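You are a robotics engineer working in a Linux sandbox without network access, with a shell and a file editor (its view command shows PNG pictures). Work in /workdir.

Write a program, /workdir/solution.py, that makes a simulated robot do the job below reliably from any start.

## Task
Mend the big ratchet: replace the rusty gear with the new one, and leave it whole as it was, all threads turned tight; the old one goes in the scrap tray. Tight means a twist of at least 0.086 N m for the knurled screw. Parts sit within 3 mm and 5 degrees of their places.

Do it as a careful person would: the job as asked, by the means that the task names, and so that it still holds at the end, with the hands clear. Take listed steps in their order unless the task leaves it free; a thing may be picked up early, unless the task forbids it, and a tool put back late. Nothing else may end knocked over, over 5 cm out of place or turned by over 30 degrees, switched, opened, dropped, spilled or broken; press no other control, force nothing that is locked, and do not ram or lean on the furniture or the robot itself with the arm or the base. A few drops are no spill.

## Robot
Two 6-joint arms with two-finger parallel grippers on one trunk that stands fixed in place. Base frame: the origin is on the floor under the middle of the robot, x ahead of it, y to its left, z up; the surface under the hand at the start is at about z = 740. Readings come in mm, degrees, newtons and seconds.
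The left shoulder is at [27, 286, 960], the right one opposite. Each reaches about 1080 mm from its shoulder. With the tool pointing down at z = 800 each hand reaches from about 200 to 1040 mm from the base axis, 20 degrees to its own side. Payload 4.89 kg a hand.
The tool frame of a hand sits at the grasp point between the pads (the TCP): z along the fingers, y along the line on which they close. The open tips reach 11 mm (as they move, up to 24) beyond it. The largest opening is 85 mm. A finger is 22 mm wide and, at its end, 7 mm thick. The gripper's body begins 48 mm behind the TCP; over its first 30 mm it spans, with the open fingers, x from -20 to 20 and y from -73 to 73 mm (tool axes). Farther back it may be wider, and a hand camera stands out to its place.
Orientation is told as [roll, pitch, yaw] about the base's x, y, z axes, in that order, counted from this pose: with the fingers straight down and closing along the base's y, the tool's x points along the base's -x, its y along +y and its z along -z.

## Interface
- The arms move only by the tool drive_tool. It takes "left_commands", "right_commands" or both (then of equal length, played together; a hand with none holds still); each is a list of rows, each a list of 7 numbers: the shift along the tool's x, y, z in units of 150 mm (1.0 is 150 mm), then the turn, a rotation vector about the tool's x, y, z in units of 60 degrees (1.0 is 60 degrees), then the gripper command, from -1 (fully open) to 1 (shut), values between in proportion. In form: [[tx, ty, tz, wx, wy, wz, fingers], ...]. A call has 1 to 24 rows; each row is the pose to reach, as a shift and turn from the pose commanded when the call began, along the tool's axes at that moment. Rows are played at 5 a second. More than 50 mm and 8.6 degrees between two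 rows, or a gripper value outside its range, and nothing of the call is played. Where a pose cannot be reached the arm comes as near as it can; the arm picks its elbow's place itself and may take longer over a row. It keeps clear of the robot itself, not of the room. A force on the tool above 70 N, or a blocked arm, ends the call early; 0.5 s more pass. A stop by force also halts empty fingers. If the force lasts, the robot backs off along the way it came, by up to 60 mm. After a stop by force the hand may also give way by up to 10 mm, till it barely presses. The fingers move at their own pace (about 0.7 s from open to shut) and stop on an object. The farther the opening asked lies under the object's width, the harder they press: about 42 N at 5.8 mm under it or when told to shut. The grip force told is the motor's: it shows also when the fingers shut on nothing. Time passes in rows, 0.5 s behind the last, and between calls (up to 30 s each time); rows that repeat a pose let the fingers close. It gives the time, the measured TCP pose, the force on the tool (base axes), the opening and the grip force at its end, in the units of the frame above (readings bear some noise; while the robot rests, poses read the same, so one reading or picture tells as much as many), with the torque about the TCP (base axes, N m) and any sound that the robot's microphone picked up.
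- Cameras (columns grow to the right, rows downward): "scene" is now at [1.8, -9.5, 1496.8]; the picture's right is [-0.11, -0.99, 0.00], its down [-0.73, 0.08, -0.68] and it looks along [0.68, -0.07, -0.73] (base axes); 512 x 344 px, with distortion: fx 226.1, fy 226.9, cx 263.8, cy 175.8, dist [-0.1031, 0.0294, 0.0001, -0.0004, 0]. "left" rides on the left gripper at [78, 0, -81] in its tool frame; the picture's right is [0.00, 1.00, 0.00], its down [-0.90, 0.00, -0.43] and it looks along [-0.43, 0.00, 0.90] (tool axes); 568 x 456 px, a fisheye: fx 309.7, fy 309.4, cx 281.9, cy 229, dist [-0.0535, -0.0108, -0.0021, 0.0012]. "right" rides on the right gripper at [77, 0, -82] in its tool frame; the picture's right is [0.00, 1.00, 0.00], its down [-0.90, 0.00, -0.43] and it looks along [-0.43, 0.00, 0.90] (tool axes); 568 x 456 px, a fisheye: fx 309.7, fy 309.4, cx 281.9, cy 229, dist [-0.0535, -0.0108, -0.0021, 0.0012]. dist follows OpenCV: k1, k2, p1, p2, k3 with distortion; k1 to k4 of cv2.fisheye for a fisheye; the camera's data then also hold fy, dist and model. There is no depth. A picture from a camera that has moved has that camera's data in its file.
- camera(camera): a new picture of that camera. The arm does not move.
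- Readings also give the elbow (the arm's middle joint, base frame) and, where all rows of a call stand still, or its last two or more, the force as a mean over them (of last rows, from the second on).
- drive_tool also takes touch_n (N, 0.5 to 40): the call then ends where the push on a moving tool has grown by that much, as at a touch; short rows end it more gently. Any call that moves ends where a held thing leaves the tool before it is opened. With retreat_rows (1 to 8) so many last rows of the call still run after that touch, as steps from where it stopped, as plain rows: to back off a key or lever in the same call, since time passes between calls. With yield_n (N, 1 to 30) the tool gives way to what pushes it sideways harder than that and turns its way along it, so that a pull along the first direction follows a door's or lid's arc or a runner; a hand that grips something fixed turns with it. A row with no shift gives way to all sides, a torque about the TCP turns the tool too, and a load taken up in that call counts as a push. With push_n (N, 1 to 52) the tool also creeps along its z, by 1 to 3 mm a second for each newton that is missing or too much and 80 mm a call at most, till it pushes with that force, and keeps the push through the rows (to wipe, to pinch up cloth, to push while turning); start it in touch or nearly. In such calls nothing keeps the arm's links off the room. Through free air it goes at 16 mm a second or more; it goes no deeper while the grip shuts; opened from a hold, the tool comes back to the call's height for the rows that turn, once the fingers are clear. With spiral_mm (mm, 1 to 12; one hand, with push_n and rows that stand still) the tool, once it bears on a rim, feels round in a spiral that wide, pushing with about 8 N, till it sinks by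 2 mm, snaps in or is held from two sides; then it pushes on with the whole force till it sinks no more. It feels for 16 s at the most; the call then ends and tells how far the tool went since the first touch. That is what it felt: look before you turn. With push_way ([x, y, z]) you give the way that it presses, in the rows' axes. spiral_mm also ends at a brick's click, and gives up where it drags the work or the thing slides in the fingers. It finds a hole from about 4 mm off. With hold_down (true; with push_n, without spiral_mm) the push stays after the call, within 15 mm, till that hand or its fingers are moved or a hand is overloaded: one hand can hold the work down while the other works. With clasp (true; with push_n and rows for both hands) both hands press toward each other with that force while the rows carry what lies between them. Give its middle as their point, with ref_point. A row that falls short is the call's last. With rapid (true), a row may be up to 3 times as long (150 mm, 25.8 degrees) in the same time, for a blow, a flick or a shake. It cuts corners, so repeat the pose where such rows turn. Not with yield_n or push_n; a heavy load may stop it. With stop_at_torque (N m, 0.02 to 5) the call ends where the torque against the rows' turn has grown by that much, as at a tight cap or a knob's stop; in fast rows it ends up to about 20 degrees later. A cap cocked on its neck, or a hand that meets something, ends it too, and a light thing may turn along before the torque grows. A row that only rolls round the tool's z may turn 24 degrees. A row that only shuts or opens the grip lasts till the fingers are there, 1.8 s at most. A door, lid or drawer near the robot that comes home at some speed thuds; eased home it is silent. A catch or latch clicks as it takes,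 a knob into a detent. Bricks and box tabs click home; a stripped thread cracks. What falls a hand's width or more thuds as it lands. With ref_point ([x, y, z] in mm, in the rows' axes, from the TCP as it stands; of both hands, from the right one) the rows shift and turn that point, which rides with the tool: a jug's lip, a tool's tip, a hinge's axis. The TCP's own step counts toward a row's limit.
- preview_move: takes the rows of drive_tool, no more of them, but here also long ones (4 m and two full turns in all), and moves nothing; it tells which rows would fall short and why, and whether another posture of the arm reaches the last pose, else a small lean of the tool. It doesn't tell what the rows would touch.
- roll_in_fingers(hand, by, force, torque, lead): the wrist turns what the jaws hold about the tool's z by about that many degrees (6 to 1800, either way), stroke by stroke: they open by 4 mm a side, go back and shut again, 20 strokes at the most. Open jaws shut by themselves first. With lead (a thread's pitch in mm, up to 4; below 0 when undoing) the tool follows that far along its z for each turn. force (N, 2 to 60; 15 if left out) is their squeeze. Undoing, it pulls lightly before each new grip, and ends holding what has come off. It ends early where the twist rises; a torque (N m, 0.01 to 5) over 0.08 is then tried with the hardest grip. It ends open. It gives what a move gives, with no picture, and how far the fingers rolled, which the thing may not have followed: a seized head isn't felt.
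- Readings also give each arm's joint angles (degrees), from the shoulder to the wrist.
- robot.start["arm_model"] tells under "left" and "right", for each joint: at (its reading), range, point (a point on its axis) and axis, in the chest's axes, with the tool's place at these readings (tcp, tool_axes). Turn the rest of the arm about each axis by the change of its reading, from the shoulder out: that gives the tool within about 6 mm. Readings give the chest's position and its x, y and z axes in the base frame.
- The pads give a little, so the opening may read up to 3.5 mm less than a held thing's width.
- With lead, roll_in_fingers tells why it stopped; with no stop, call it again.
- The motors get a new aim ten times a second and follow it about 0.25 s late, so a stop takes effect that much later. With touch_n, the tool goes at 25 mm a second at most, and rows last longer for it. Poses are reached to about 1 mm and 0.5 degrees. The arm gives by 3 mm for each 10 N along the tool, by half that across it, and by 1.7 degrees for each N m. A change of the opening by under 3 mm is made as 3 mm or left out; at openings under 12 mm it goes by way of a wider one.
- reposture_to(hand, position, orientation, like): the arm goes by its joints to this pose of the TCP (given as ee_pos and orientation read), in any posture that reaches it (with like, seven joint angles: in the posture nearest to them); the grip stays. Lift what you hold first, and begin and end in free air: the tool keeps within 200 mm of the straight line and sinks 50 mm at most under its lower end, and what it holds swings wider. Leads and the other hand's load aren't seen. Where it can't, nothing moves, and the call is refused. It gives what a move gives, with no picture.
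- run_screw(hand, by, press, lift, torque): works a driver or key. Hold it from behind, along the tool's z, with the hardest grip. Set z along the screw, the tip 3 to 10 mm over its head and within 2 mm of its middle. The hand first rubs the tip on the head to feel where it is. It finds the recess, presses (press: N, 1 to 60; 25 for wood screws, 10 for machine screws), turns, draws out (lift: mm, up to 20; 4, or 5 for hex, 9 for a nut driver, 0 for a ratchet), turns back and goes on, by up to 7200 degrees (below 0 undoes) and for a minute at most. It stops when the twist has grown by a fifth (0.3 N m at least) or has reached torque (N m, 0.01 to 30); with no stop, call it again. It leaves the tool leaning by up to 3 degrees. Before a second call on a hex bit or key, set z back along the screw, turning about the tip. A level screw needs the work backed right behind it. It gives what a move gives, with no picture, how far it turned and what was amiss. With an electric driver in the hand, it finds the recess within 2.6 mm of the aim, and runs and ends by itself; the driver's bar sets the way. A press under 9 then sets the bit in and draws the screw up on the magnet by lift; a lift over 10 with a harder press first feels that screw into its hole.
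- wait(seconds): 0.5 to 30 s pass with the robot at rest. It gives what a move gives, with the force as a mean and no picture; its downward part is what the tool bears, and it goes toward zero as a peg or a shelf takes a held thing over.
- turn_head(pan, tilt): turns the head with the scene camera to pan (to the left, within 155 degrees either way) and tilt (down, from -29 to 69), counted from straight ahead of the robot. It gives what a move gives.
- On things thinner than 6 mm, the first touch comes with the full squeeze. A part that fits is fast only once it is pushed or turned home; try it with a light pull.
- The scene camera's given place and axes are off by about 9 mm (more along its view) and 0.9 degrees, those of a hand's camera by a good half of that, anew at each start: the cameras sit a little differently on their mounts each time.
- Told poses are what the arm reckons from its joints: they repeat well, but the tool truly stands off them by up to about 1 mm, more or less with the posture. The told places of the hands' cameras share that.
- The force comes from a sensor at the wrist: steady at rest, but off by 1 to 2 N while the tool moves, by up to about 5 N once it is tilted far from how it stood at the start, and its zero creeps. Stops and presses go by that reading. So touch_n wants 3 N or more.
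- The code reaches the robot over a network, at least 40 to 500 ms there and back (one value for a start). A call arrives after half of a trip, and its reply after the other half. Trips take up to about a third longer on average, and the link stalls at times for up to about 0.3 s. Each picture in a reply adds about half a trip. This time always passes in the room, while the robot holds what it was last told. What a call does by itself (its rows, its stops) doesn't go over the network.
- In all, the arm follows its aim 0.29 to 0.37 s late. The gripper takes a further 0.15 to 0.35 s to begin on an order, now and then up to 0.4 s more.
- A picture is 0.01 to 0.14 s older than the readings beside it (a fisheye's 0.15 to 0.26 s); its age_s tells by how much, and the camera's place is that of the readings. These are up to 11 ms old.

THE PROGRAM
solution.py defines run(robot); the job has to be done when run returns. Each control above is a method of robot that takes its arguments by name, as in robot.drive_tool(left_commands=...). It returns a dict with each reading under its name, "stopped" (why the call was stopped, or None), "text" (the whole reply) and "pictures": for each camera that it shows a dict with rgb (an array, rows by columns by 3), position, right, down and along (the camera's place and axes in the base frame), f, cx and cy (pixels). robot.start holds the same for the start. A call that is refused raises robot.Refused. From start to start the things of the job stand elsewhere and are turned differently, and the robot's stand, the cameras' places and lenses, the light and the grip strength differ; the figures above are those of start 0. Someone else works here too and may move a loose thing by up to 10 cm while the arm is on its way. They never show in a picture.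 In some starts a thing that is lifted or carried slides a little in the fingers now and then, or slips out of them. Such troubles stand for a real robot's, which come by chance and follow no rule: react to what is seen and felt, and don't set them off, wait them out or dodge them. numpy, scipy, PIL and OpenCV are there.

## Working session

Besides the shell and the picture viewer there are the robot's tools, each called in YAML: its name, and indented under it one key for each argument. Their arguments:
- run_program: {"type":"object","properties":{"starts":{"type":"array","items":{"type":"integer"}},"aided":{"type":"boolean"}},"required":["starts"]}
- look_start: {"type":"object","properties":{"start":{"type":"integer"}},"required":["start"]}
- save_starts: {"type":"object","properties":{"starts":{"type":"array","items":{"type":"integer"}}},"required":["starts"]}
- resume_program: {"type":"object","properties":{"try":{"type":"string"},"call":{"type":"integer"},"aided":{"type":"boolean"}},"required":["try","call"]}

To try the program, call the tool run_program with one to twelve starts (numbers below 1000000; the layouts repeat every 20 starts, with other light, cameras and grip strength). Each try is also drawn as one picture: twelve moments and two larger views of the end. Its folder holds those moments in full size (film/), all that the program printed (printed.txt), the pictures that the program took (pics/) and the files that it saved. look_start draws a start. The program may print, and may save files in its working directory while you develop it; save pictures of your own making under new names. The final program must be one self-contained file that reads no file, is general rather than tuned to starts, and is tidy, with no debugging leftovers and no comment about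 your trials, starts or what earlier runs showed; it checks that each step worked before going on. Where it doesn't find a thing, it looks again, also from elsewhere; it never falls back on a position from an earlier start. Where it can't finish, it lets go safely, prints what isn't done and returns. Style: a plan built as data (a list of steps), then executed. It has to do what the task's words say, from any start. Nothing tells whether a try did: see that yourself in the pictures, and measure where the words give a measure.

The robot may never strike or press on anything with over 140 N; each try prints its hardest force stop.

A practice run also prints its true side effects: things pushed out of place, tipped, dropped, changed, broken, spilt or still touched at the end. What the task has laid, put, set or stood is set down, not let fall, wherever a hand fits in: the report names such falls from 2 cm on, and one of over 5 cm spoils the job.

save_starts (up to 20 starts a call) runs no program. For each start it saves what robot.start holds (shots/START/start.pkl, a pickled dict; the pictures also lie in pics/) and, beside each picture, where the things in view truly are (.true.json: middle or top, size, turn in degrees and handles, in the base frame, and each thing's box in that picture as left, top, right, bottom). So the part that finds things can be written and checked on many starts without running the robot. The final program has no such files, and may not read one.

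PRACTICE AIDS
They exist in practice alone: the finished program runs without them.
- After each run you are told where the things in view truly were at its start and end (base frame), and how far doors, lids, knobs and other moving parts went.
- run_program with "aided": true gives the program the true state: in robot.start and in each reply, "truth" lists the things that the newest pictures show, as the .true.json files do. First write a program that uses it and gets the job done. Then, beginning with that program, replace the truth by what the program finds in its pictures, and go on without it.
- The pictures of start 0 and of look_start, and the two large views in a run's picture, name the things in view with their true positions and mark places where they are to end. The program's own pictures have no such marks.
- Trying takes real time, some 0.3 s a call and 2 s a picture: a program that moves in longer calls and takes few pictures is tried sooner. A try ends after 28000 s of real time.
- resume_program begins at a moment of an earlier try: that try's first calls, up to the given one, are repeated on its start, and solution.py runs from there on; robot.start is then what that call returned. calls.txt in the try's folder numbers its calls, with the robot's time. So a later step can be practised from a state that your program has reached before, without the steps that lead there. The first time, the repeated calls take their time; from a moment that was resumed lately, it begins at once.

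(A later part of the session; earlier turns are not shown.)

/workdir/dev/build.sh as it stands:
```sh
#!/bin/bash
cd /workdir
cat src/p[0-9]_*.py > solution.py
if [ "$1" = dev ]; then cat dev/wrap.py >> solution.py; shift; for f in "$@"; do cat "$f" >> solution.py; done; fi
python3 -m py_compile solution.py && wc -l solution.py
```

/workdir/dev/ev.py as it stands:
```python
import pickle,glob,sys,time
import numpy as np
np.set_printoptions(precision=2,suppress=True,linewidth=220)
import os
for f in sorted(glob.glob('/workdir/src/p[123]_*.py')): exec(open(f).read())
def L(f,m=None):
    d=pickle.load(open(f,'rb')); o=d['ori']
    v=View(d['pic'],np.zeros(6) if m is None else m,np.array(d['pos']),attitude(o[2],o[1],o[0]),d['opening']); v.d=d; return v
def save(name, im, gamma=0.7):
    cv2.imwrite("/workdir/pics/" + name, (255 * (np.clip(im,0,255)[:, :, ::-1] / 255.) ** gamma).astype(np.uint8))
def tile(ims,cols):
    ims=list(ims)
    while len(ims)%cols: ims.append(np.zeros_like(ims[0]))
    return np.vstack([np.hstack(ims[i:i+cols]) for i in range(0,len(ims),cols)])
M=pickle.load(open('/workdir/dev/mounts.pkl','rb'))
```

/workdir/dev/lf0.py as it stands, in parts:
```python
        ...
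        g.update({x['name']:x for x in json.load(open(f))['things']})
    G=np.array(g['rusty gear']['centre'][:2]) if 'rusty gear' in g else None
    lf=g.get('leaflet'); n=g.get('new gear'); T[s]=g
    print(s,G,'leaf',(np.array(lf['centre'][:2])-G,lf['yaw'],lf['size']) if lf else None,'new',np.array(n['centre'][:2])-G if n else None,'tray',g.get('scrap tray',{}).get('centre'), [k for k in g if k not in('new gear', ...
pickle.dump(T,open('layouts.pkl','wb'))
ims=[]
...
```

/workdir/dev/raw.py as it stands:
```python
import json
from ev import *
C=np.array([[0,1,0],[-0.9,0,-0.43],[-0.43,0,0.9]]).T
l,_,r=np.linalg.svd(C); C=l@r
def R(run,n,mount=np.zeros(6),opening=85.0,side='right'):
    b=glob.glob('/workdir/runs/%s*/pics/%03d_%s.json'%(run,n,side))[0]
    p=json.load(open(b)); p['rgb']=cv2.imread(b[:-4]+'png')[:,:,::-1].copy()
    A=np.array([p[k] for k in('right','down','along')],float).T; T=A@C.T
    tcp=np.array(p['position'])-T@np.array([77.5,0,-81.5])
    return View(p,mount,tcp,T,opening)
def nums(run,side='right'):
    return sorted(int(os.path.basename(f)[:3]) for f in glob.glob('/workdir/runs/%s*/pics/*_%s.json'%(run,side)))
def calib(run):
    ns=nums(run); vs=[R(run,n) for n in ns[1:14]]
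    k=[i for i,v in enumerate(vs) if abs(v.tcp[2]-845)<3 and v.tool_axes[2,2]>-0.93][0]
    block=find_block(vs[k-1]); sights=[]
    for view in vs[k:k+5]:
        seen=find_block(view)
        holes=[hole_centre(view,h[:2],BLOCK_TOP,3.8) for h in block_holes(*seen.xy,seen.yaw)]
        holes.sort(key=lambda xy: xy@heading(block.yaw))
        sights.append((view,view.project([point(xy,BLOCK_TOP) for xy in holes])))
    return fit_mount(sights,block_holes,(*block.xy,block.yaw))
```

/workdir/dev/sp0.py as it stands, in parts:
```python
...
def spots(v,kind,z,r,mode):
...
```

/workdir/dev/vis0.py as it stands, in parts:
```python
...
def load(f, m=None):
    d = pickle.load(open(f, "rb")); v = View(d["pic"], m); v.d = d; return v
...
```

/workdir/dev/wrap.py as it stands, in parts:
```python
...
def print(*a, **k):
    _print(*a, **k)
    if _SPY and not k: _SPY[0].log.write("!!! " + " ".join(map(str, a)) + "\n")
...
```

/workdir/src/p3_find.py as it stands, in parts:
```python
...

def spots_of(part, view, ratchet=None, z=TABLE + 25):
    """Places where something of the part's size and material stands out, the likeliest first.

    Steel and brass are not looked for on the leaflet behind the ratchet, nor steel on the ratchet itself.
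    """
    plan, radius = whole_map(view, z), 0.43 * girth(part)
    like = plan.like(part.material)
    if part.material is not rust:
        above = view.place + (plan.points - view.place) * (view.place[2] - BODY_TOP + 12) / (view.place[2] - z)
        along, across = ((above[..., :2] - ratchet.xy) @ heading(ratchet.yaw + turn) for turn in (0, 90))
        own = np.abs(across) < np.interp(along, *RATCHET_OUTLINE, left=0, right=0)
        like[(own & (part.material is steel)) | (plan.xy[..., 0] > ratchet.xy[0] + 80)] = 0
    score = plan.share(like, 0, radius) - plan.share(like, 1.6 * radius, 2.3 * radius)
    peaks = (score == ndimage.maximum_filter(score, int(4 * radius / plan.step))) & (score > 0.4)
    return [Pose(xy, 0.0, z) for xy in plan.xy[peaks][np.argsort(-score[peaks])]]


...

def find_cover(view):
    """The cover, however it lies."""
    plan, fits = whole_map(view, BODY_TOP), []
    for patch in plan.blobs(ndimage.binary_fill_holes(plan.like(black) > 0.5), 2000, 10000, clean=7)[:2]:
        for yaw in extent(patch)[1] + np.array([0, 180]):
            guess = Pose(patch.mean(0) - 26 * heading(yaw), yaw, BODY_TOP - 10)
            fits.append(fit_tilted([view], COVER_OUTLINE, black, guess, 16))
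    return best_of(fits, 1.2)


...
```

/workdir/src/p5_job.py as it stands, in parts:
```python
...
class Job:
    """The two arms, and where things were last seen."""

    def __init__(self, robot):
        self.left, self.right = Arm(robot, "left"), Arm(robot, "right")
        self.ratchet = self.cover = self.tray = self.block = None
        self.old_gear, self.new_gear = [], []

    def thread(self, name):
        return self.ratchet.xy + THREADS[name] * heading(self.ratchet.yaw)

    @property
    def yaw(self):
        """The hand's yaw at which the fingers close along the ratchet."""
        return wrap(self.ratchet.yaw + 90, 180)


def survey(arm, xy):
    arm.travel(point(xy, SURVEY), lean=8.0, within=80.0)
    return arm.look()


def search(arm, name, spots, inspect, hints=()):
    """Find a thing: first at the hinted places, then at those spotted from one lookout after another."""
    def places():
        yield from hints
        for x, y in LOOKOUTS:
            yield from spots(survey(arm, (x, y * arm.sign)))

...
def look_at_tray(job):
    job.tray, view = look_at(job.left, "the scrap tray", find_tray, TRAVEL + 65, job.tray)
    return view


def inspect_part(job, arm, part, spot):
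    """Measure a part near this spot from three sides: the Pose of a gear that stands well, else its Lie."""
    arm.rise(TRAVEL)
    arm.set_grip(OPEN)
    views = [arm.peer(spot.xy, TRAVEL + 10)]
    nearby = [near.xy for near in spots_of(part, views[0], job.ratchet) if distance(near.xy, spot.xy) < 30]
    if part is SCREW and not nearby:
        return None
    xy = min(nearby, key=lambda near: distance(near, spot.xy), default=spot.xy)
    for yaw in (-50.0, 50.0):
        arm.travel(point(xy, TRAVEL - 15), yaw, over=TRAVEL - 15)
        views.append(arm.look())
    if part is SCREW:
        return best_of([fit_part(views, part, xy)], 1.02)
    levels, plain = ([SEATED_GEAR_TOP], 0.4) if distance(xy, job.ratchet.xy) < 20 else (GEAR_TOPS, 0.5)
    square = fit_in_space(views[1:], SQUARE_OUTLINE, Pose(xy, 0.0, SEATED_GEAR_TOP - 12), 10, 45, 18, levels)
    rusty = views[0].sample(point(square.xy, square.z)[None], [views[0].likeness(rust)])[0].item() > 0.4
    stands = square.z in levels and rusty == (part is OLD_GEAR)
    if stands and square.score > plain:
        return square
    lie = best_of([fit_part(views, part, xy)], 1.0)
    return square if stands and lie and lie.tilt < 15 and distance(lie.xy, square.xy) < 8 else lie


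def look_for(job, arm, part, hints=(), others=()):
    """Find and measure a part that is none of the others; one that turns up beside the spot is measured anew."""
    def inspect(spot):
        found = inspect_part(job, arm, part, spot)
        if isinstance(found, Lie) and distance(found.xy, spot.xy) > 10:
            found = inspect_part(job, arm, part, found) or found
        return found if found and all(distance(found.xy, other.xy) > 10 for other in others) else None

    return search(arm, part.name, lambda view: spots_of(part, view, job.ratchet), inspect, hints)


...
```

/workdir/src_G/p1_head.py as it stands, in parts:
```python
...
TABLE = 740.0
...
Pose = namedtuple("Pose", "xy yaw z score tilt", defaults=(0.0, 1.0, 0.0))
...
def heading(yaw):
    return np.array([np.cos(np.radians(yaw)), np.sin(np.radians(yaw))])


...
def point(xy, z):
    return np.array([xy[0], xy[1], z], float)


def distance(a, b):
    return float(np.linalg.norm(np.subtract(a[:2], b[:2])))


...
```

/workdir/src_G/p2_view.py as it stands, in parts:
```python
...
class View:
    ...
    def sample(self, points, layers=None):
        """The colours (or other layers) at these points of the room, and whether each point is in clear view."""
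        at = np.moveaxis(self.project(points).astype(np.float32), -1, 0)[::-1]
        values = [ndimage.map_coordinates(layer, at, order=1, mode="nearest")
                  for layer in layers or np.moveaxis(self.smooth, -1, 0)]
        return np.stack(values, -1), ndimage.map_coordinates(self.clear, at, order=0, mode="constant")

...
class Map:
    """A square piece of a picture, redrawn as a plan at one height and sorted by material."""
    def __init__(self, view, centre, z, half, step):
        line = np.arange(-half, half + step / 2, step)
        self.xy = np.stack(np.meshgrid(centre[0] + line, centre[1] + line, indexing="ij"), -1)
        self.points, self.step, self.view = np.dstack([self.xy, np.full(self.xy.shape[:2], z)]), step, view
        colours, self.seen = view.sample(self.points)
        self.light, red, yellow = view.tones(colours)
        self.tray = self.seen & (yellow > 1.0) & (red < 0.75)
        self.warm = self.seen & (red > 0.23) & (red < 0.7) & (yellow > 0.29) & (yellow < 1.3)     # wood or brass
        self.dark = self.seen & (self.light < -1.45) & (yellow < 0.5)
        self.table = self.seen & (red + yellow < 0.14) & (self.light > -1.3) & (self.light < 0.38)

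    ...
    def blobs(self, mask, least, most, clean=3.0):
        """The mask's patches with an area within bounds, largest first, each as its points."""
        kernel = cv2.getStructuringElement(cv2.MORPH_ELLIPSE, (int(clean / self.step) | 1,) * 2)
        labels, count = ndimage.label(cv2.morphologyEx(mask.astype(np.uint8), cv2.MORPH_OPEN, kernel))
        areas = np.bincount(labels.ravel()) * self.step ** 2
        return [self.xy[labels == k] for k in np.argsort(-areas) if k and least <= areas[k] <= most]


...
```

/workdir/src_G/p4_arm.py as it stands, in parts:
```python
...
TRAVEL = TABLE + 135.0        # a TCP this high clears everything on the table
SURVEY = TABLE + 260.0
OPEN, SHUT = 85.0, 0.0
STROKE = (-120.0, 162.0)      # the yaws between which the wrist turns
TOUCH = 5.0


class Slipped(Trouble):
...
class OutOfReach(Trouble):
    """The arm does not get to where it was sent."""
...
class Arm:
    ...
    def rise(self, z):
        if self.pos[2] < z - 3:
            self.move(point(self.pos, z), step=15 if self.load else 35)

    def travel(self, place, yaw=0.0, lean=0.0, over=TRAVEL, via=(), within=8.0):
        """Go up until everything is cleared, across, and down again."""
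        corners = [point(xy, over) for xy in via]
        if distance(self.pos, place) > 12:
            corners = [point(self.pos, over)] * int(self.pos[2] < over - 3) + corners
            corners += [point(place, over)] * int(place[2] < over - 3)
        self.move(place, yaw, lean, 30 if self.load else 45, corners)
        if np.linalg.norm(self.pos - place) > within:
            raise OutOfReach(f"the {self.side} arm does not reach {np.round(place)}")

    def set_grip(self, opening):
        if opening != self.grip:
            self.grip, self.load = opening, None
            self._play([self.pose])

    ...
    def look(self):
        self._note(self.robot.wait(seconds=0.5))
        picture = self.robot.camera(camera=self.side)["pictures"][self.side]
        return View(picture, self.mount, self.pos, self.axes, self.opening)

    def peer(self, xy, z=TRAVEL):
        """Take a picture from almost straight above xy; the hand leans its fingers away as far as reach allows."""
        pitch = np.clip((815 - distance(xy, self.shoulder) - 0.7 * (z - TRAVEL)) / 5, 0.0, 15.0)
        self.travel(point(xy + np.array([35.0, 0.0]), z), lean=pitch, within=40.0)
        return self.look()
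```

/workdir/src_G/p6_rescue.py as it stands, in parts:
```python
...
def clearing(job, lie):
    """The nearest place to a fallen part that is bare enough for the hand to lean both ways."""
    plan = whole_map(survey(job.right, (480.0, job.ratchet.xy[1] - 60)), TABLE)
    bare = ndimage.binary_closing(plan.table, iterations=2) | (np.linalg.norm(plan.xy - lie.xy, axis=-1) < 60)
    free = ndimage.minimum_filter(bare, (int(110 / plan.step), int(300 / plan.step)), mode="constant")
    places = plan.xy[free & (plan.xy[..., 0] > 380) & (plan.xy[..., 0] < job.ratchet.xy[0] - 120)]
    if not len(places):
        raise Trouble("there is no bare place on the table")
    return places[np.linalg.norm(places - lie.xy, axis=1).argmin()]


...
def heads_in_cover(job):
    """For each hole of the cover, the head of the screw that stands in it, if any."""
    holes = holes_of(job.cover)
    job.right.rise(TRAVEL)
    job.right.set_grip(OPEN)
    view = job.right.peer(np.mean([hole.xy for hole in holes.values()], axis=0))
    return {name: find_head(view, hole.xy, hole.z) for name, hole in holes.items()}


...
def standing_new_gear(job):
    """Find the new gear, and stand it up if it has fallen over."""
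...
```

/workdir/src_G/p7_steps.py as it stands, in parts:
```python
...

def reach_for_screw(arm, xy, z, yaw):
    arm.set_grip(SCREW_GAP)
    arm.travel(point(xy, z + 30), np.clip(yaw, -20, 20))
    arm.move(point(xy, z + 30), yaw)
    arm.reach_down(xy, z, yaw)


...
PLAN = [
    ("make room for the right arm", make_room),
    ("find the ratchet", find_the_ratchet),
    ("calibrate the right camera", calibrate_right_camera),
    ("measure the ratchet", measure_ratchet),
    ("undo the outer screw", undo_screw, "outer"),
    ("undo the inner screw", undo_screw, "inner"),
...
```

View /workdir/pics/m.png

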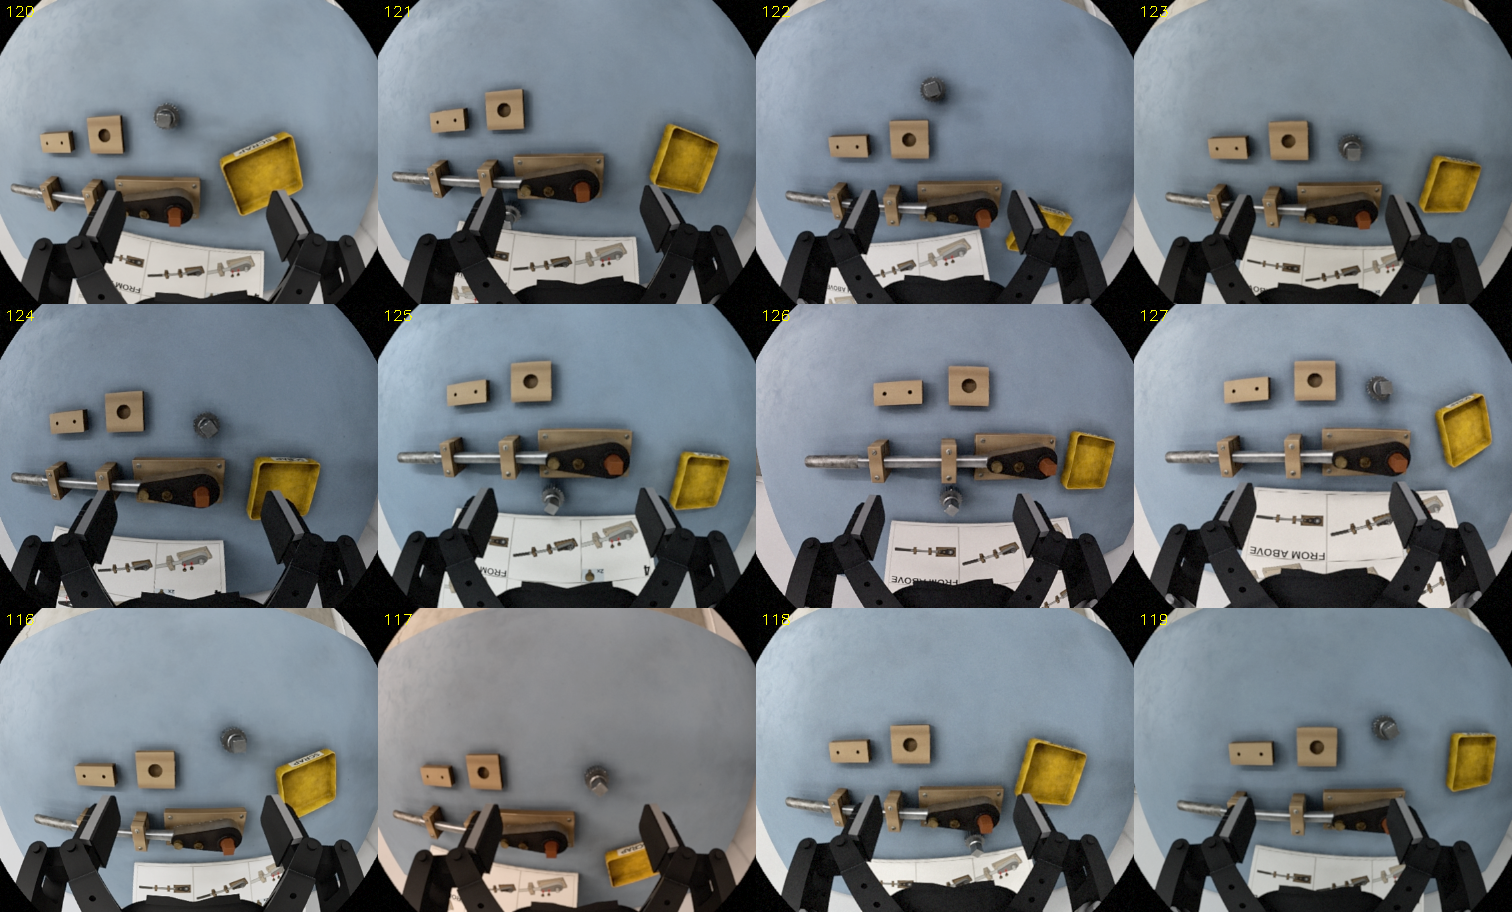

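```bash
cd /workdir/dev; cat > lf1.py <<'E'
from raw import *
T=pickle.load(open('layouts.pkl','rb'))
def find_leaflet(view, ratchet):
    plan = Map(view, ratchet.xy + (240, -70), TABLE, 195, 3.0)
    for patch in plan.blobs(plan.seen & (plan.light > 0.25), 3000, np.inf, clean=9)[:1]:
        depths = {yaw: patch @ heading(yaw) for yaw in range(-20, 21)}
        yaw = max(depths, key=lambda yaw: (depths[yaw] < depths[yaw].min() + 8).sum())
        return Pose(patch[depths[yaw].argmin()], yaw), plan
    return None, plan
ims=[]
for s in range(100,128):
    run='%s_start%d'%('028' if s<104 else '031' if s<116 else '037',s); n=nums(run)
    v=R(run,n[1]); g=T[s%20]; G=Pose(np.array(g['rusty gear']['centre'][:2]),-90)
    f,plan=find_leaflet(v,G)
    lf=g.get('leaflet')
    tr=''
    if lf: tr=(round((np.array(lf['centre'][:2])-G.xy)@heading(lf['yaw']+90)-96.5),lf['yaw']+90)
    L_=plan.light[plan.seen&(plan.light>0.15)]
    print(s,f and (round((f.xy-G.xy)@heading(f.yaw)),f.yaw),tr,np.percentile(L_,[10,50,90]), 'gear gap',f and round((f.xy-g['new gear']['centre'][:2])@heading(f.yaw)))
    c,_=v.sample(plan.points); im=c.astype(np.uint8).copy()
    im[(plan.seen&(plan.light>0.25))]=(im[(plan.seen&(plan.light>0.25))]*[0.6,1,0.6]).astype(np.uint8)
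    if f: im[np.abs((plan.xy-f.xy)@heading(f.yaw))<2]=(255,0,0)
    im=cv2.resize(im,(220,220)); cv2.putText(im,"%d"%s,(4,16),0,0.5,(255,255,0),1); ims.append(im)
save('m.png',tile(ims,7))
E
python3 lf1.py
```

```text
100 None  [0.17 0.22 0.35] gear gap None
101 (154, -6) (151, -6.0) [0.26 0.41 0.46] gear gap 65
102 (68, 13)  [0.29 0.48 0.56] gear gap 294
103 None  [0.18 0.23 0.29] gear gap None
104 (155, -1) (144, 0.0) [0.34 0.45 0.51] gear gap 256
105 (130, -2) (135, -1.0) [0.27 0.45 0.48] gear gap 46
106 (164, -3) (155, -2.0) [0.34 0.45 0.47] gear gap 77
107 (168, -3) (84, -3.0) [0.32 0.42 0.44] gear gap 281
108 None  [0.31 0.37 0.43] gear gap None
109 None  [0.22 0.34 0.39] gear gap None
110 (161, -2)  [0.28 0.46 0.49] gear gap 73Traceback (most recent call last):
  File "/workdir/dev/lf1.py", line 19, in <module>
    print(s,f and (round((f.xy-G.xy)@heading(f.yaw)),f.yaw),tr,np.percentile(L_,[10,50,90]), 'gear gap',f and round((f.xy-g['new gear']['centre'][:2])@heading(f.yaw)))
                                                               ~~~~~~~~~~~~~^^^^^^^^^^^^^^^
    return _quantile_unchecked(
        a, q, axis, out, overwrite_input, method, keepdims, weights)
    return _ureduce(a,
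                    func=_quantile_ureduce_func,
    ...<5 lines>...
                    overwrite_input=overwrite_input,
                    method=method)
    r = func(a, **kwargs)
    result = _quantile(arr,
                       quantiles=q,
    ...<2 lines>...
                       out=out,
                       weights=wgt)
    slices_having_nans = np.isnan(arr[-1, ...])
                                  ~~~^^^^^^^^^
IndexError: index -1 is out of bounds for axis 0 with size 0
```

View /workdir/pics/m.png

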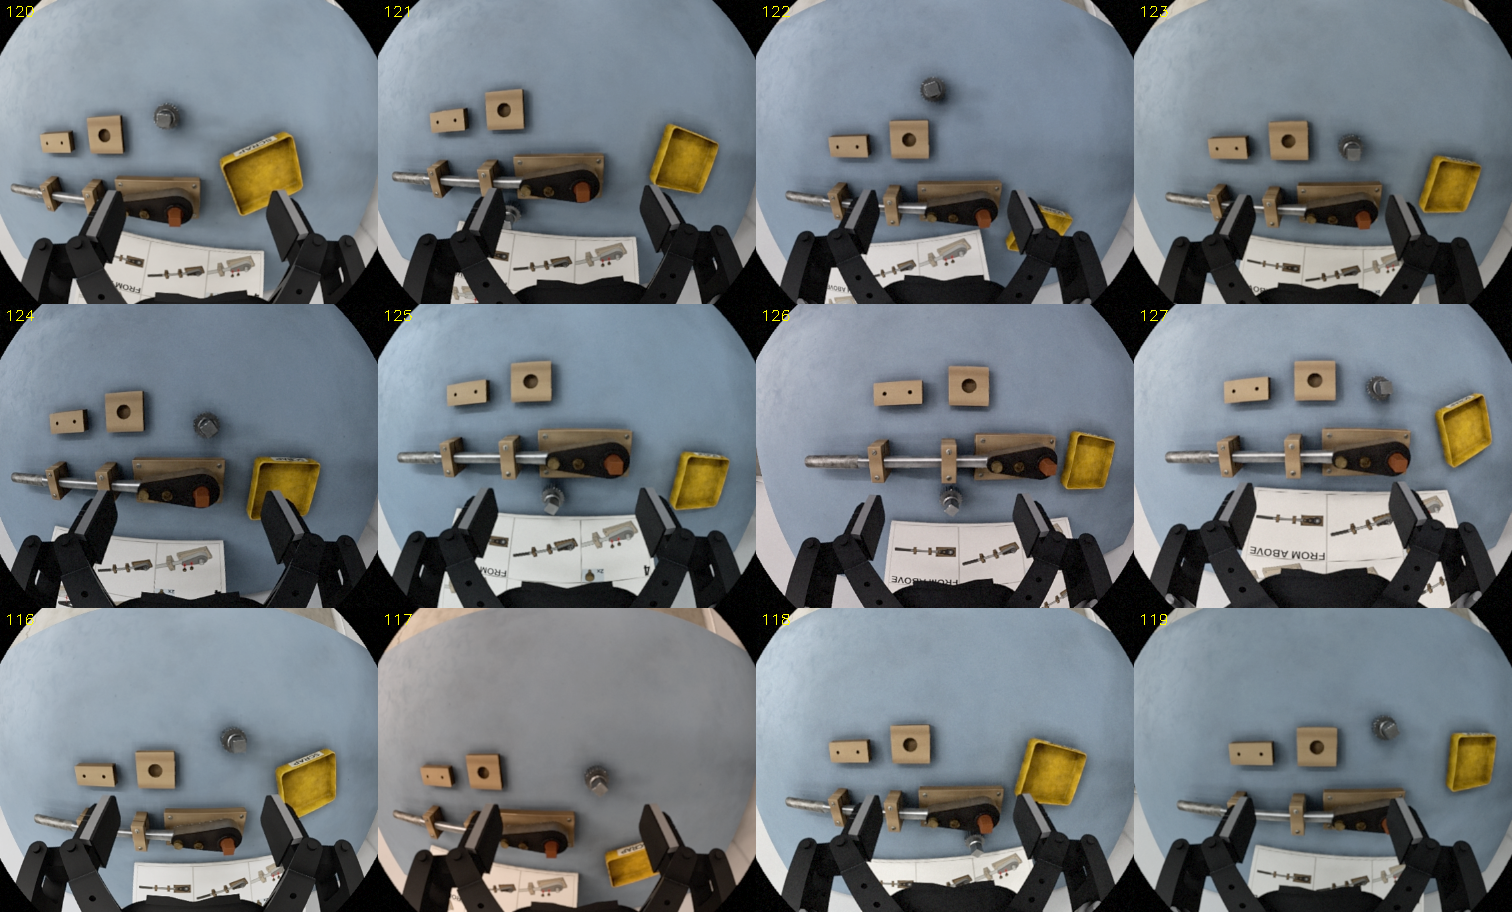

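```bash
cd /workdir; cp -r src src_H; cat > dev/ed.py <<'E'
def sub(f,a,b,n=1):
    p='/workdir/src/'+f; s=open(p).read()
    assert s.count(a)==n,(f,s.count(a),a)
    open(p,'w').write(s.replace(a,b))
E
cat > dev/e20.py <<'E'
from ed import sub
import glob,os
F={os.path.basename(p)[:2]:os.path.basename(p) for p in glob.glob('/workdir/src/p*.py')}
# paper
sub(F['p2'],"""        self.dark = self.seen""","""        self.paper = self.seen & (self.light > 0.0) & (red + yellow > 0.14) & (red + yellow < 0.6)
        self.dark = self.seen""")
sub(F['p3'],'''def spots_of(part, view, ratchet=None, z=TABLE + 25):
    """Places where something of the part's size and material stands out, the likeliest first.

    Steel and brass are not looked for on the leaflet behind the ratchet, nor steel on the ratchet itself.
    """''','''def spots_of(part, view, ratchet=None, leaflet=None, z=TABLE + 25):
    """Places where something of the part's size and material stands out, the likeliest first.

    Steel and brass are not looked for beyond the leaflet's foot, nor steel on the ratchet itself.
    """''')
sub(F['p3'],"(plan.xy[..., 0] > ratchet.xy[0] + 80)] = 0","((plan.xy - leaflet.xy) @ heading(leaflet.yaw) > -5)] = 0")
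sub(F['p3'],'''def find_cover(view):''','''def find_leaflet(view, ratchet):
    """The foot of the leaflet that stands behind the ratchet: a point of it, and the bearing square to it."""
    plan = Map(view, ratchet.xy + (240, -70), TABLE, 195, 3.0)
    patches = plan.blobs(plan.paper, 3000, np.inf, clean=9)
    if not patches:
        return None
    paper = np.vstack(patches)
    depths = {yaw: paper @ heading(yaw) for yaw in range(-25, 26)}
    yaw = max(depths, key=lambda yaw: np.sum(depths[yaw] < depths[yaw].min() + 8))
    return Pose(paper[depths[yaw].argmin()], yaw)


def find_cover(view):''')
# arm
sub(F['p4'],"""TOUCH = 5.0
""","""TOUCH = 5.0
ACROSS = 250.0                # farther than this past the robot's middle, a hand would meet the resting one
""")
sub(F['p4'],'''        """Go up until everything is cleared, across, and down again."""
''','''        """Go up until everything is cleared, across, and down again."""
        if -self.sign * place[1] > ACROSS:
            raise OutOfReach(f"the {self.side} arm would meet the other one")
''')
sub(F['p4'],'''    def peer(self, xy, z=TRAVEL):
        """Take a picture from almost straight above xy; the hand leans its fingers away as far as reach allows."""
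        pitch = np.clip((815 - distance(xy, self.shoulder) - 0.7 * (z - TRAVEL)) / 5, 0.0, 15.0)
        self.travel(point(xy + np.array([35.0, 0.0]), z), lean=pitch, within=40.0)
        return self.look()
''','''    def look_from(self, xy, z, yaw=0.0, lean=0.0):
        """Take a picture with the open hand at this place, or as near to it as the arm reaches."""
        way, reach = np.subtract(xy, self.shoulder), 900 - 0.5 * (z - TRAVEL)
        self.rise(TRAVEL)
        self.set_grip(OPEN)
        self.travel(point(self.shoulder + way * min(1.0, reach / np.linalg.norm(way)), z), yaw, lean, within=80.0)
        return self.look()

    def survey(self, xy):
        return self.look_from(xy, SURVEY, lean=8.0)

    def peer(self, xy, z=TRAVEL):
        """Take a picture from almost straight above xy; the hand leans its fingers away as far as reach allows."""
        pitch = np.clip((815 - distance(xy, self.shoulder) - 0.7 * (z - TRAVEL)) / 5, 0.0, 15.0)
        return self.look_from(xy + np.array([35.0, 0.0]), z, lean=pitch)
''')
# job
sub(F['p5'],"self.ratchet = self.cover = self.tray = self.block = None","self.ratchet = self.leaflet = self.cover = self.tray = self.block = None")
sub(F['p5'],'''    @property
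    def yaw(self):''','''    def spots(self, part, view):
        return spots_of(part, view, self.ratchet, self.leaflet)

    @property
    def yaw(self):''')
sub(F['p5'],'''def survey(arm, xy):
    arm.travel(point(xy, SURVEY), lean=8.0, within=80.0)
    return arm.look()


''','')
sub(F['p5'],"spots(survey(arm, (x, y * arm.sign)))","spots(arm.survey((x, y * arm.sign)))")
sub(F['p5'],"""    arm.rise(TRAVEL)
    arm.set_grip(OPEN)
""","",2)
sub(F['p5'],"spots_of(part, views[0], job.ratchet)","job.spots(part, views[0])")
sub(F['p5'],"spots_of(part, view, job.ratchet)","job.spots(part, view)")
sub(F['p6'],"survey(job.right, (480.0, job.ratchet.xy[1] - 60))","job.right.survey((480.0, job.ratchet.xy[1] - 60))")
sub(F['p6'],"""    job.right.rise(TRAVEL)
    job.right.set_grip(OPEN)
""","")
sub(F['p7'],'''def reach_for_screw(''','''def find_the_leaflet(job):
    """See how much room there is behind the ratchet; with no leaflet in sight, all that the arm reaches is free."""
    view = job.right.look_from(job.ratchet.xy + (0, -70), SURVEY - 30, yaw=-90.0)
    job.leaflet = find_leaflet(view, job.ratchet) or Pose(job.ratchet.xy + (250, 0), 0.0)


def reach_for_screw(''')
sub(F['p7'],'''    ("undo the outer screw"''','''    ("find the leaflet", find_the_leaflet),
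    ("undo the outer screw"''')
E
cd dev; python3 e20.py; cd ..; cat > dev/x6.py <<'E'

# development: only the first looks, then the tray and the gear
def _rep(job):
    G = job.ratchet.xy
    print("leaflet", job.leaflet.xy - G, job.leaflet.yaw, round((job.leaflet.xy - G) @ heading(job.leaflet.yaw)))
    job.right.travel(job.right.rest)
    look_at_tray(job); print("tray", job.tray.xy, job.left.pos)
    job.left.set_grip(40.0)
    look_at_tray(job); print("tray", job.tray.xy, job.left.pos)
    job.left.travel(job.left.rest)
    print("gear", standing_new_gear(job))
PLAN[:] = [PLAN[0], PLAN[1], PLAN[2], PLAN[3], PLAN[4], ("report", _rep)]
E
dev/build.sh dev dev/x6.py
```

```text
1390 solution.py
```

run_program:
  starts: [100,102,105,110,111,112,114,116,117,118]
  aided: true

```text
start 100: the program ran to its end; ended at 98 s after 66 calls; force stops 0; side effects: none; picture: runs/045_start100/film.png
truly, at the start (base frame, mm): new gear middle [573.0, -103.0, 771.0], turned -9.0 degrees; ratchet cover middle [730.0, -127.0, 797.0], turned -90.0 degrees; knurled screw middle [730.0, -143.0, 796.0], turned -90.0 degrees; knurled screw middle [730.0, -180.0, 796.0], turned -90.0 degrees; rusty gear middle [730.0, -90.0, 794.0], turned -90.0 degrees; scrap top [678.0, 71.0, 744.0], turned -66.0 degrees; screw block middle [615.0, -340.0, 750.0], turned -90.0 degrees; scrap tray middle [678.0, 71.0, 756.0], turned -66.0 degrees; gear block middle [605.0, -220.0, 746.0], turned -90.0 degrees; leaflet middle [951.0, -106.0, 873.0], turned -102.0 degrees
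truly, at the end (base frame, mm): new gear middle [573.0, -103.0, 771.0], turned -9.0 degrees; ratchet cover middle [730.0, -127.0, 797.0], turned -90.0 degrees; knurled screw middle [730.0, -143.0, 796.0], turned -90.0 degrees; knurled screw middle [730.0, -180.0, 796.0], turned -90.0 degrees; rusty gear middle [730.0, -90.0, 794.0], turned -90.0 degrees; scrap top [678.0, 71.0, 744.0], turned -66.0 degrees; gear block middle [605.0, -220.0, 746.0], turned -90.0 degrees; scrap tray middle [678.0, 71.0, 756.0], turned -66.0 degrees; screw block middle [615.0, -340.0, 750.0], turned -90.0 degrees; leaflet middle [951.0, -106.0, 873.0], turned -102.0 degrees
leaflet [  93. -178.] -11 125
tray [680.2  67.9] [710.6  68.1 939.1]
tray [680.3  67.9] [714.8  67.6 940.3]
gear Pose(xy=array([ 574.1, -103.6]), yaw=-8.579892279283046, z=803.0, score=0.501145601272583, tilt=0.0)
The ratchet is mended, and the rusty gear is in the scrap tray.
calls 66

start 102: the program ran to its end; ended at 106 s after 72 calls; force stops 0; side effects: none; picture: runs/045_start102/film.png
truly, at the start (base frame, mm): new gear middle [518.0, -76.0, 771.0], turned -72.0 degrees; ratchet cover middle [730.0, -27.0, 797.0], turned -90.0 degrees; knurled screw middle [730.0, -43.0, 796.0], turned -90.0 degrees; knurled screw middle [730.0, -80.0, 796.0], turned -90.0 degrees; rusty gear middle [730.0, 10.0, 794.0], turned -90.0 degrees; scrap top [823.0, 172.0, 744.0], turned -110.0 degrees; screw block middle [615.0, -240.0, 750.0], turned -90.0 degrees; gear block middle [605.0, -120.0, 746.0], turned -90.0 degrees; scrap tray middle [823.0, 172.0, 756.0], turned -110.0 degrees; leaflet middle [947.0, -164.0, 873.0], turned -78.0 degrees
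truly, at the end (base frame, mm): new gear middle [518.0, -76.0, 771.0], turned -72.0 degrees; ratchet cover middle [730.0, -27.0, 797.0], turned -90.0 degrees; knurled screw middle [730.0, -43.0, 796.0], turned -90.0 degrees; knurled screw middle [730.0, -80.0, 796.0], turned -90.0 degrees; rusty gear middle [730.0, 10.0, 794.0], turned -90.0 degrees; scrap top [823.0, 172.0, 744.0], turned -110.0 degrees; gear block middle [605.0, -120.0, 746.0], turned -90.0 degrees; screw block middle [615.0, -240.0, 750.0], turned -90.0 degrees; scrap tray middle [823.0, 172.0, 756.0], turned -110.0 degrees; leaflet middle [947.0, -164.0, 873.0], turned -78.0 degrees
leaflet [ 87. -22.] 12 81
tray [829.3 171.5] [853.2 175.8 940.3]
tray [830. 171.] [864.9 172.  940.6]
gear Pose(xy=array([518. , -77.4]), yaw=17.751501267482162, z=803.0, score=0.5278213024139404, tilt=0.0)
The ratchet is mended, and the rusty gear is in the scrap tray.
calls 72

start 105: the program ran to its end; ended at 83 s after 66 calls; force stops 0; side effects: none; picture: runs/045_start105/film.png
truly, at the start (base frame, mm): new gear middle [711.0, -86.0, 771.0], turned 60.0 degrees; ratchet cover middle [630.0, -27.0, 797.0], turned -90.0 degrees; knurled screw middle [630.0, -43.0, 796.0], turned -90.0 degrees; knurled screw middle [630.0, -80.0, 796.0], turned -90.0 degrees; rusty gear middle [630.0, 10.0, 794.0], turned -90.0 degrees; scrap top [691.0, 235.0, 744.0], turned -94.0 degrees; scrap tray middle [691.0, 235.0, 756.0], turned -94.0 degrees; screw block middle [515.0, -240.0, 750.0], turned -90.0 degrees; leaflet middle [860.0, -102.0, 873.0], turned -91.0 degrees; gear block middle [505.0, -120.0, 746.0], turned -90.0 degrees
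truly, at the end (base frame, mm): new gear middle [711.0, -86.0, 771.0], turned 60.0 degrees; ratchet cover middle [630.0, -27.0, 797.0], turned -90.0 degrees; knurled screw middle [630.0, -43.0, 796.0], turned -90.0 degrees; knurled screw middle [630.0, -80.0, 796.0], turned -90.0 degrees; rusty gear middle [630.0, 10.0, 794.0], turned -90.0 degrees; scrap top [691.0, 235.0, 744.0], turned -94.0 degrees; leaflet middle [860.0, -102.0, 873.0], turned -91.0 degrees; gear block middle [505.0, -120.0, 746.0], turned -90.0 degrees; screw block middle [515.0, -240.0, 750.0], turned -90.0 degrees; scrap tray middle [691.0, 235.0, 756.0], turned -94.0 degrees
leaflet [138. -61.] -1 139
tray [690.9 237.5] [720.5 231.1 939.7]
tray [691.2 237.5] [725.5 236.8 940.6]
gear Pose(xy=array([710.6, -86.5]), yaw=-29.88169380026164, z=803.0, score=0.5558738708496094, tilt=0.0)
The ratchet is mended, and the rusty gear is in the scrap tray.
calls 66

start 110: the program ran to its end; ended at 108 s after 66 calls; force stops 0; side effects: none; picture: runs/045_start110/film.png
truly, at the start (base frame, mm): new gear middle [714.0, -142.0, 771.0], turned -35.0 degrees; ratchet cover middle [630.0, -77.0, 797.0], turned -90.0 degrees; knurled screw middle [630.0, -93.0, 796.0], turned -90.0 degrees; knurled screw middle [630.0, -130.0, 796.0], turned -90.0 degrees; rusty gear middle [630.0, -40.0, 794.0], turned -90.0 degrees; scrap top [655.0, 191.0, 744.0], turned -125.0 degrees; screw block middle [515.0, -290.0, 750.0], turned -90.0 degrees; scrap tray middle [655.0, 191.0, 756.0], turned -125.0 degrees; gear block middle [505.0, -170.0, 746.0], turned -90.0 degrees; leaflet middle [886.0, -139.0, 873.0], turned -91.0 degrees
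truly, at the end (base frame, mm): new gear middle [714.0, -142.0, 771.0], turned -35.0 degrees; ratchet cover middle [630.0, -77.0, 797.0], turned -90.0 degrees; knurled screw middle [630.0, -93.0, 796.0], turned -90.0 degrees; knurled screw middle [630.0, -130.0, 796.0], turned -90.0 degrees; rusty gear middle [630.0, -40.0, 794.0], turned -90.0 degrees; scrap top [655.0, 191.0, 744.0], turned -125.0 degrees; leaflet middle [886.0, -139.0, 873.0], turned -91.0 degrees; gear block middle [505.0, -170.0, 746.0], turned -90.0 degrees; screw block middle [515.0, -290.0, 750.0], turned -90.0 degrees; scrap tray middle [655.0, 191.0, 756.0], turned -125.0 degrees
leaflet [ 162. -127.] -1 164
tray [654.3 184.7] [687.9 182.  939.6]
tray [654.2 184.7] [689.  184.9 940.5]
gear Pose(xy=array([ 713.4, -142.2]), yaw=-35.798860889422365, z=803.0, score=0.539047360420227, tilt=0.0)
The ratchet is mended, and the rusty gear is in the scrap tray.
calls 66

start 111: the program ran to its end; ended at 89 s after 72 calls; force stops 0; side effects: none; picture: runs/045_start111/film.png
truly, at the start (base frame, mm): new gear middle [470.0, -58.0, 771.0], turned -131.0 degrees; ratchet cover middle [730.0, 23.0, 797.0], turned -90.0 degrees; knurled screw middle [730.0, 7.0, 796.0], turned -90.0 degrees; knurled screw middle [730.0, -30.0, 796.0], turned -90.0 degrees; rusty gear middle [730.0, 60.0, 794.0], turned -90.0 degrees; scrap top [735.0, 244.0, 744.0], turned -99.0 degrees; scrap tray middle [735.0, 244.0, 756.0], turned -99.0 degrees; screw block middle [615.0, -190.0, 750.0], turned -90.0 degrees; gear block middle [605.0, -70.0, 746.0], turned -90.0 degrees
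truly, at the end (base frame, mm): new gear middle [470.0, -58.0, 771.0], turned -131.0 degrees; ratchet cover middle [730.0, 23.0, 797.0], turned -90.0 degrees; knurled screw middle [730.0, 7.0, 796.0], turned -90.0 degrees; knurled screw middle [730.0, -30.0, 796.0], turned -90.0 degrees; rusty gear middle [730.0, 60.0, 794.0], turned -90.0 degrees; scrap top [735.0, 244.0, 744.0], turned -99.0 degrees; gear block middle [605.0, -70.0, 746.0], turned -90.0 degrees; screw block middle [615.0, -190.0, 750.0], turned -90.0 degrees; scrap tray middle [735.0, 244.0, 756.0], turned -99.0 degrees
leaflet [186.  14.] -11 180
tray [739.  240.2] [771.8 236.5 940.4]
tray [738.9 240.3] [774.  239.9 940.4]
gear Pose(xy=array([470.6, -58.4]), yaw=-41.47934129501665, z=803.0, score=0.5173567533493042, tilt=0.0)
The ratchet is mended, and the rusty gear is in the scrap tray.
calls 72

start 112: the program ran to its end; ended at 86 s after 69 calls; force stops 0; side effects: none; picture: runs/045_start112/film.png
truly, at the start (base frame, mm): new gear middle [512.0, -26.0, 771.0], turned -171.0 degrees; ratchet cover middle [730.0, -27.0, 797.0], turned -90.0 degrees; knurled screw middle [730.0, -43.0, 796.0], turned -90.0 degrees; knurled screw middle [730.0, -80.0, 796.0], turned -90.0 degrees; rusty gear middle [730.0, 10.0, 794.0], turned -90.0 degrees; scrap top [745.0, 234.0, 744.0], turned -53.0 degrees; scrap tray middle [745.0, 234.0, 756.0], turned -53.0 degrees; screw block middle [615.0, -240.0, 750.0], turned -90.0 degrees; gear block middle [605.0, -120.0, 746.0], turned -90.0 degrees
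truly, at the end (base frame, mm): new gear middle [512.0, -26.0, 771.0], turned -171.0 degrees; ratchet cover middle [730.0, -27.0, 797.0], turned -90.0 degrees; knurled screw middle [730.0, -43.0, 796.0], turned -90.0 degrees; knurled screw middle [730.0, -80.0, 796.0], turned -90.0 degrees; rusty gear middle [730.0, 10.0, 794.0], turned -90.0 degrees; scrap top [745.0, 234.0, 744.0], turned -53.0 degrees; gear block middle [605.0, -120.0, 746.0], turned -90.0 degrees; screw block middle [615.0, -240.0, 750.0], turned -90.0 degrees; scrap tray middle [745.0, 234.0, 756.0], turned -53.0 degrees; leaflet middle [896.0, -120.0, 873.0], turned -89.0 degrees
leaflet [  72. -265.] 0 72
tray [745.1 236.6] [775.8 231.4 940.4]
tray [745.2 236.9] [780.3 236.5 939.2]
gear Pose(xy=array([512.2, -26.1]), yaw=8.579892279283044, z=803.0, score=0.4976535141468048, tilt=0.0)
The ratchet is mended, and the rusty gear is in the scrap tray.
calls 69

start 114: the program ran to its end; ended at 83 s after 66 calls; force stops 0; side effects: none; picture: runs/045_start114/film.png
truly, at the start (base frame, mm): new gear middle [761.0, 5.0, 771.0], turned 55.0 degrees; ratchet cover middle [680.0, 73.0, 797.0], turned -90.0 degrees; knurled screw middle [680.0, 57.0, 796.0], turned -90.0 degrees; knurled screw middle [680.0, 20.0, 796.0], turned -90.0 degrees; rusty gear middle [680.0, 110.0, 794.0], turned -90.0 degrees; scrap top [651.0, 303.0, 744.0], turned -112.0 degrees; screw block middle [565.0, -140.0, 750.0], turned -90.0 degrees; scrap tray middle [651.0, 303.0, 756.0], turned -112.0 degrees; gear block middle [555.0, -20.0, 746.0], turned -90.0 degrees
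truly, at the end (base frame, mm): new gear middle [761.0, 5.0, 771.0], turned 55.0 degrees; ratchet cover middle [680.0, 73.0, 797.0], turned -90.0 degrees; knurled screw middle [680.0, 57.0, 796.0], turned -90.0 degrees; knurled screw middle [680.0, 20.0, 796.0], turned -90.0 degrees; rusty gear middle [680.0, 110.0, 794.0], turned -90.0 degrees; scrap top [651.0, 303.0, 744.0], turned -112.0 degrees; leaflet middle [922.0, 6.0, 873.0], turned -91.0 degrees; gear block middle [555.0, -20.0, 746.0], turned -90.0 degrees; screw block middle [565.0, -140.0, 750.0], turned -90.0 degrees; scrap tray middle [651.0, 303.0, 756.0], turned -112.0 degrees
leaflet [153. 107.] -1 151
tray [654.1 310.8] [686.1 305.3 940. ]
tray [654.5 310.8] [689.4 311.3 940. ]
gear Pose(xy=array([759.9,   5.3]), yaw=-35.14797250961468, z=803.0, score=0.6309873461723328, tilt=0.0)
The ratchet is mended, and the rusty gear is in the scrap tray.
calls 66

start 116: the program ran to its end; ended at 83 s after 66 calls; force stops 0; side effects: none; picture: runs/045_start116/film.png
truly, at the start (base frame, mm): new gear middle [598.0, 14.0, 771.0], turned 7.0 degrees; ratchet cover middle [780.0, -27.0, 797.0], turned -90.0 degrees; knurled screw middle [780.0, -43.0, 796.0], turned -90.0 degrees; knurled screw middle [780.0, -80.0, 796.0], turned -90.0 degrees; rusty gear middle [780.0, 10.0, 794.0], turned -90.0 degrees; scrap top [688.0, 188.0, 744.0], turned -71.0 degrees; scrap tray middle [688.0, 188.0, 756.0], turned -71.0 degrees; screw block middle [665.0, -240.0, 750.0], turned -90.0 degrees; gear block middle [655.0, -120.0, 746.0], turned -90.0 degrees
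truly, at the end (base frame, mm): new gear middle [598.0, 14.0, 771.0], turned 7.0 degrees; ratchet cover middle [780.0, -27.0, 797.0], turned -90.0 degrees; knurled screw middle [780.0, -43.0, 796.0], turned -90.0 degrees; knurled screw middle [780.0, -80.0, 796.0], turned -90.0 degrees; rusty gear middle [780.0, 10.0, 794.0], turned -90.0 degrees; scrap top [688.0, 188.0, 744.0], turned -71.0 degrees; gear block middle [655.0, -120.0, 746.0], turned -90.0 degrees; scrap tray middle [688.0, 188.0, 756.0], turned -71.0 degrees; screw block middle [665.0, -240.0, 750.0], turned -90.0 degrees; leaflet middle [990.0, 20.0, 873.0], turned -88.0 degrees
leaflet [114.  68.] 2 116
tray [683.9 191. ] [715.3 193.4 939.7]
tray [683.3 190.8] [718.6 191.8 939.7]
gear Pose(xy=array([598.6,  13.7]), yaw=6.213025443618758, z=803.0, score=0.4759312868118286, tilt=0.0)
The ratchet is mended, and the rusty gear is in the scrap tray.
calls 66

start 117: the program ran to its end; ended at 177 s after 153 calls; force stops 0; side effects: none; picture: runs/045_start117/film.png
truly, at the start (base frame, mm): new gear middle [662.0, -10.0, 771.0], turned 135.0 degrees; ratchet cover middle [780.0, -127.0, 797.0], turned -90.0 degrees; knurled screw middle [780.0, -143.0, 796.0], turned -90.0 degrees; knurled screw middle [780.0, -180.0, 796.0], turned -90.0 degrees; rusty gear middle [780.0, -90.0, 794.0], turned -90.0 degrees; scrap top [895.0, 107.0, 744.0], turned -74.0 degrees; screw block middle [665.0, -340.0, 750.0], turned -90.0 degrees; gear block middle [655.0, -220.0, 746.0], turned -90.0 degrees; leaflet middle [1006.0, -252.0, 873.0], turned -95.0 degrees; scrap tray middle [895.0, 107.0, 756.0], turned -74.0 degrees
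truly, at the end (base frame, mm): new gear middle [662.0, -10.0, 771.0], turned 135.0 degrees; ratchet cover middle [780.0, -127.0, 797.0], turned -90.0 degrees; knurled screw middle [780.0, -143.0, 796.0], turned -90.0 degrees; knurled screw middle [780.0, -180.0, 796.0], turned -90.0 degrees; rusty gear middle [780.0, -90.0, 794.0], turned -90.0 degrees; scrap top [895.0, 107.0, 744.0], turned -74.0 degrees; gear block middle [655.0, -220.0, 746.0], turned -90.0 degrees; screw block middle [665.0, -340.0, 750.0], turned -90.0 degrees; leaflet middle [1006.0, -252.0, 873.0], turned -95.0 degrees; scrap tray middle [895.0, 107.0, 756.0], turned -74.0 degrees
leaflet [150.  35.] -6 146
Trying to report: the scrap tray is nowhere to be seen
leaflet [150.  35.] -6 146
Trying to report: the scrap tray is nowhere to be seen
leaflet [150.  35.] -6 146
Trying to report: the scrap tray is nowhere to be seen
leaflet [150.  35.] -6 146
Trying to report: the scrap tray is nowhere to be seen
leaflet [150.  35.] -6 146
Trying to report: the scrap tray is nowhere to be seen
leaflet [150.  35.] -6 146
Trying to report: the scrap tray is nowhere to be seen
Not done: report
calls 153

start 118: the program ran to its end; ended at 84 s after 66 calls; force stops 0; side effects: none; picture: runs/045_start118/film.png
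truly, at the start (base frame, mm): new gear middle [809.0, 4.0, 771.0], turned 55.0 degrees; ratchet cover middle [730.0, -27.0, 797.0], turned -90.0 degrees; knurled screw middle [730.0, -43.0, 796.0], turned -90.0 degrees; knurled screw middle [730.0, -80.0, 796.0], turned -90.0 degrees; rusty gear middle [730.0, 10.0, 794.0], turned -90.0 degrees; scrap top [661.0, 157.0, 744.0], turned -100.0 degrees; screw block middle [615.0, -240.0, 750.0], turned -90.0 degrees; gear block middle [605.0, -120.0, 746.0], turned -90.0 degrees; scrap tray middle [661.0, 157.0, 756.0], turned -100.0 degrees
truly, at the end (base frame, mm): new gear middle [809.0, 4.0, 771.0], turned 55.0 degrees; ratchet cover middle [730.0, -27.0, 797.0], turned -90.0 degrees; knurled screw middle [730.0, -43.0, 796.0], turned -90.0 degrees; knurled screw middle [730.0, -80.0, 796.0], turned -90.0 degrees; rusty gear middle [730.0, 10.0, 794.0], turned -90.0 degrees; scrap top [661.0, 157.0, 744.0], turned -100.0 degrees; leaflet middle [974.0, -51.0, 873.0], turned -84.0 degrees; scrap tray middle [661.0, 157.0, 756.0], turned -100.0 degrees; gear block middle [605.0, -120.0, 746.0], turned -90.0 degrees; screw block middle [615.0, -240.0, 750.0], turned -90.0 degrees
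leaflet [129. 119.] 6 141
tray [661.5 159.5] [694.6 156.  940.1]
tray [661.5 159.5] [696.9 158.7 940. ]
gear Pose(xy=array([809.2,   4.5]), yaw=-36.0947192438804, z=803.0, score=0.5614549517631531, tilt=0.0)
The ratchet is mended, and the rusty gear is in the scrap tray.
calls 66
```

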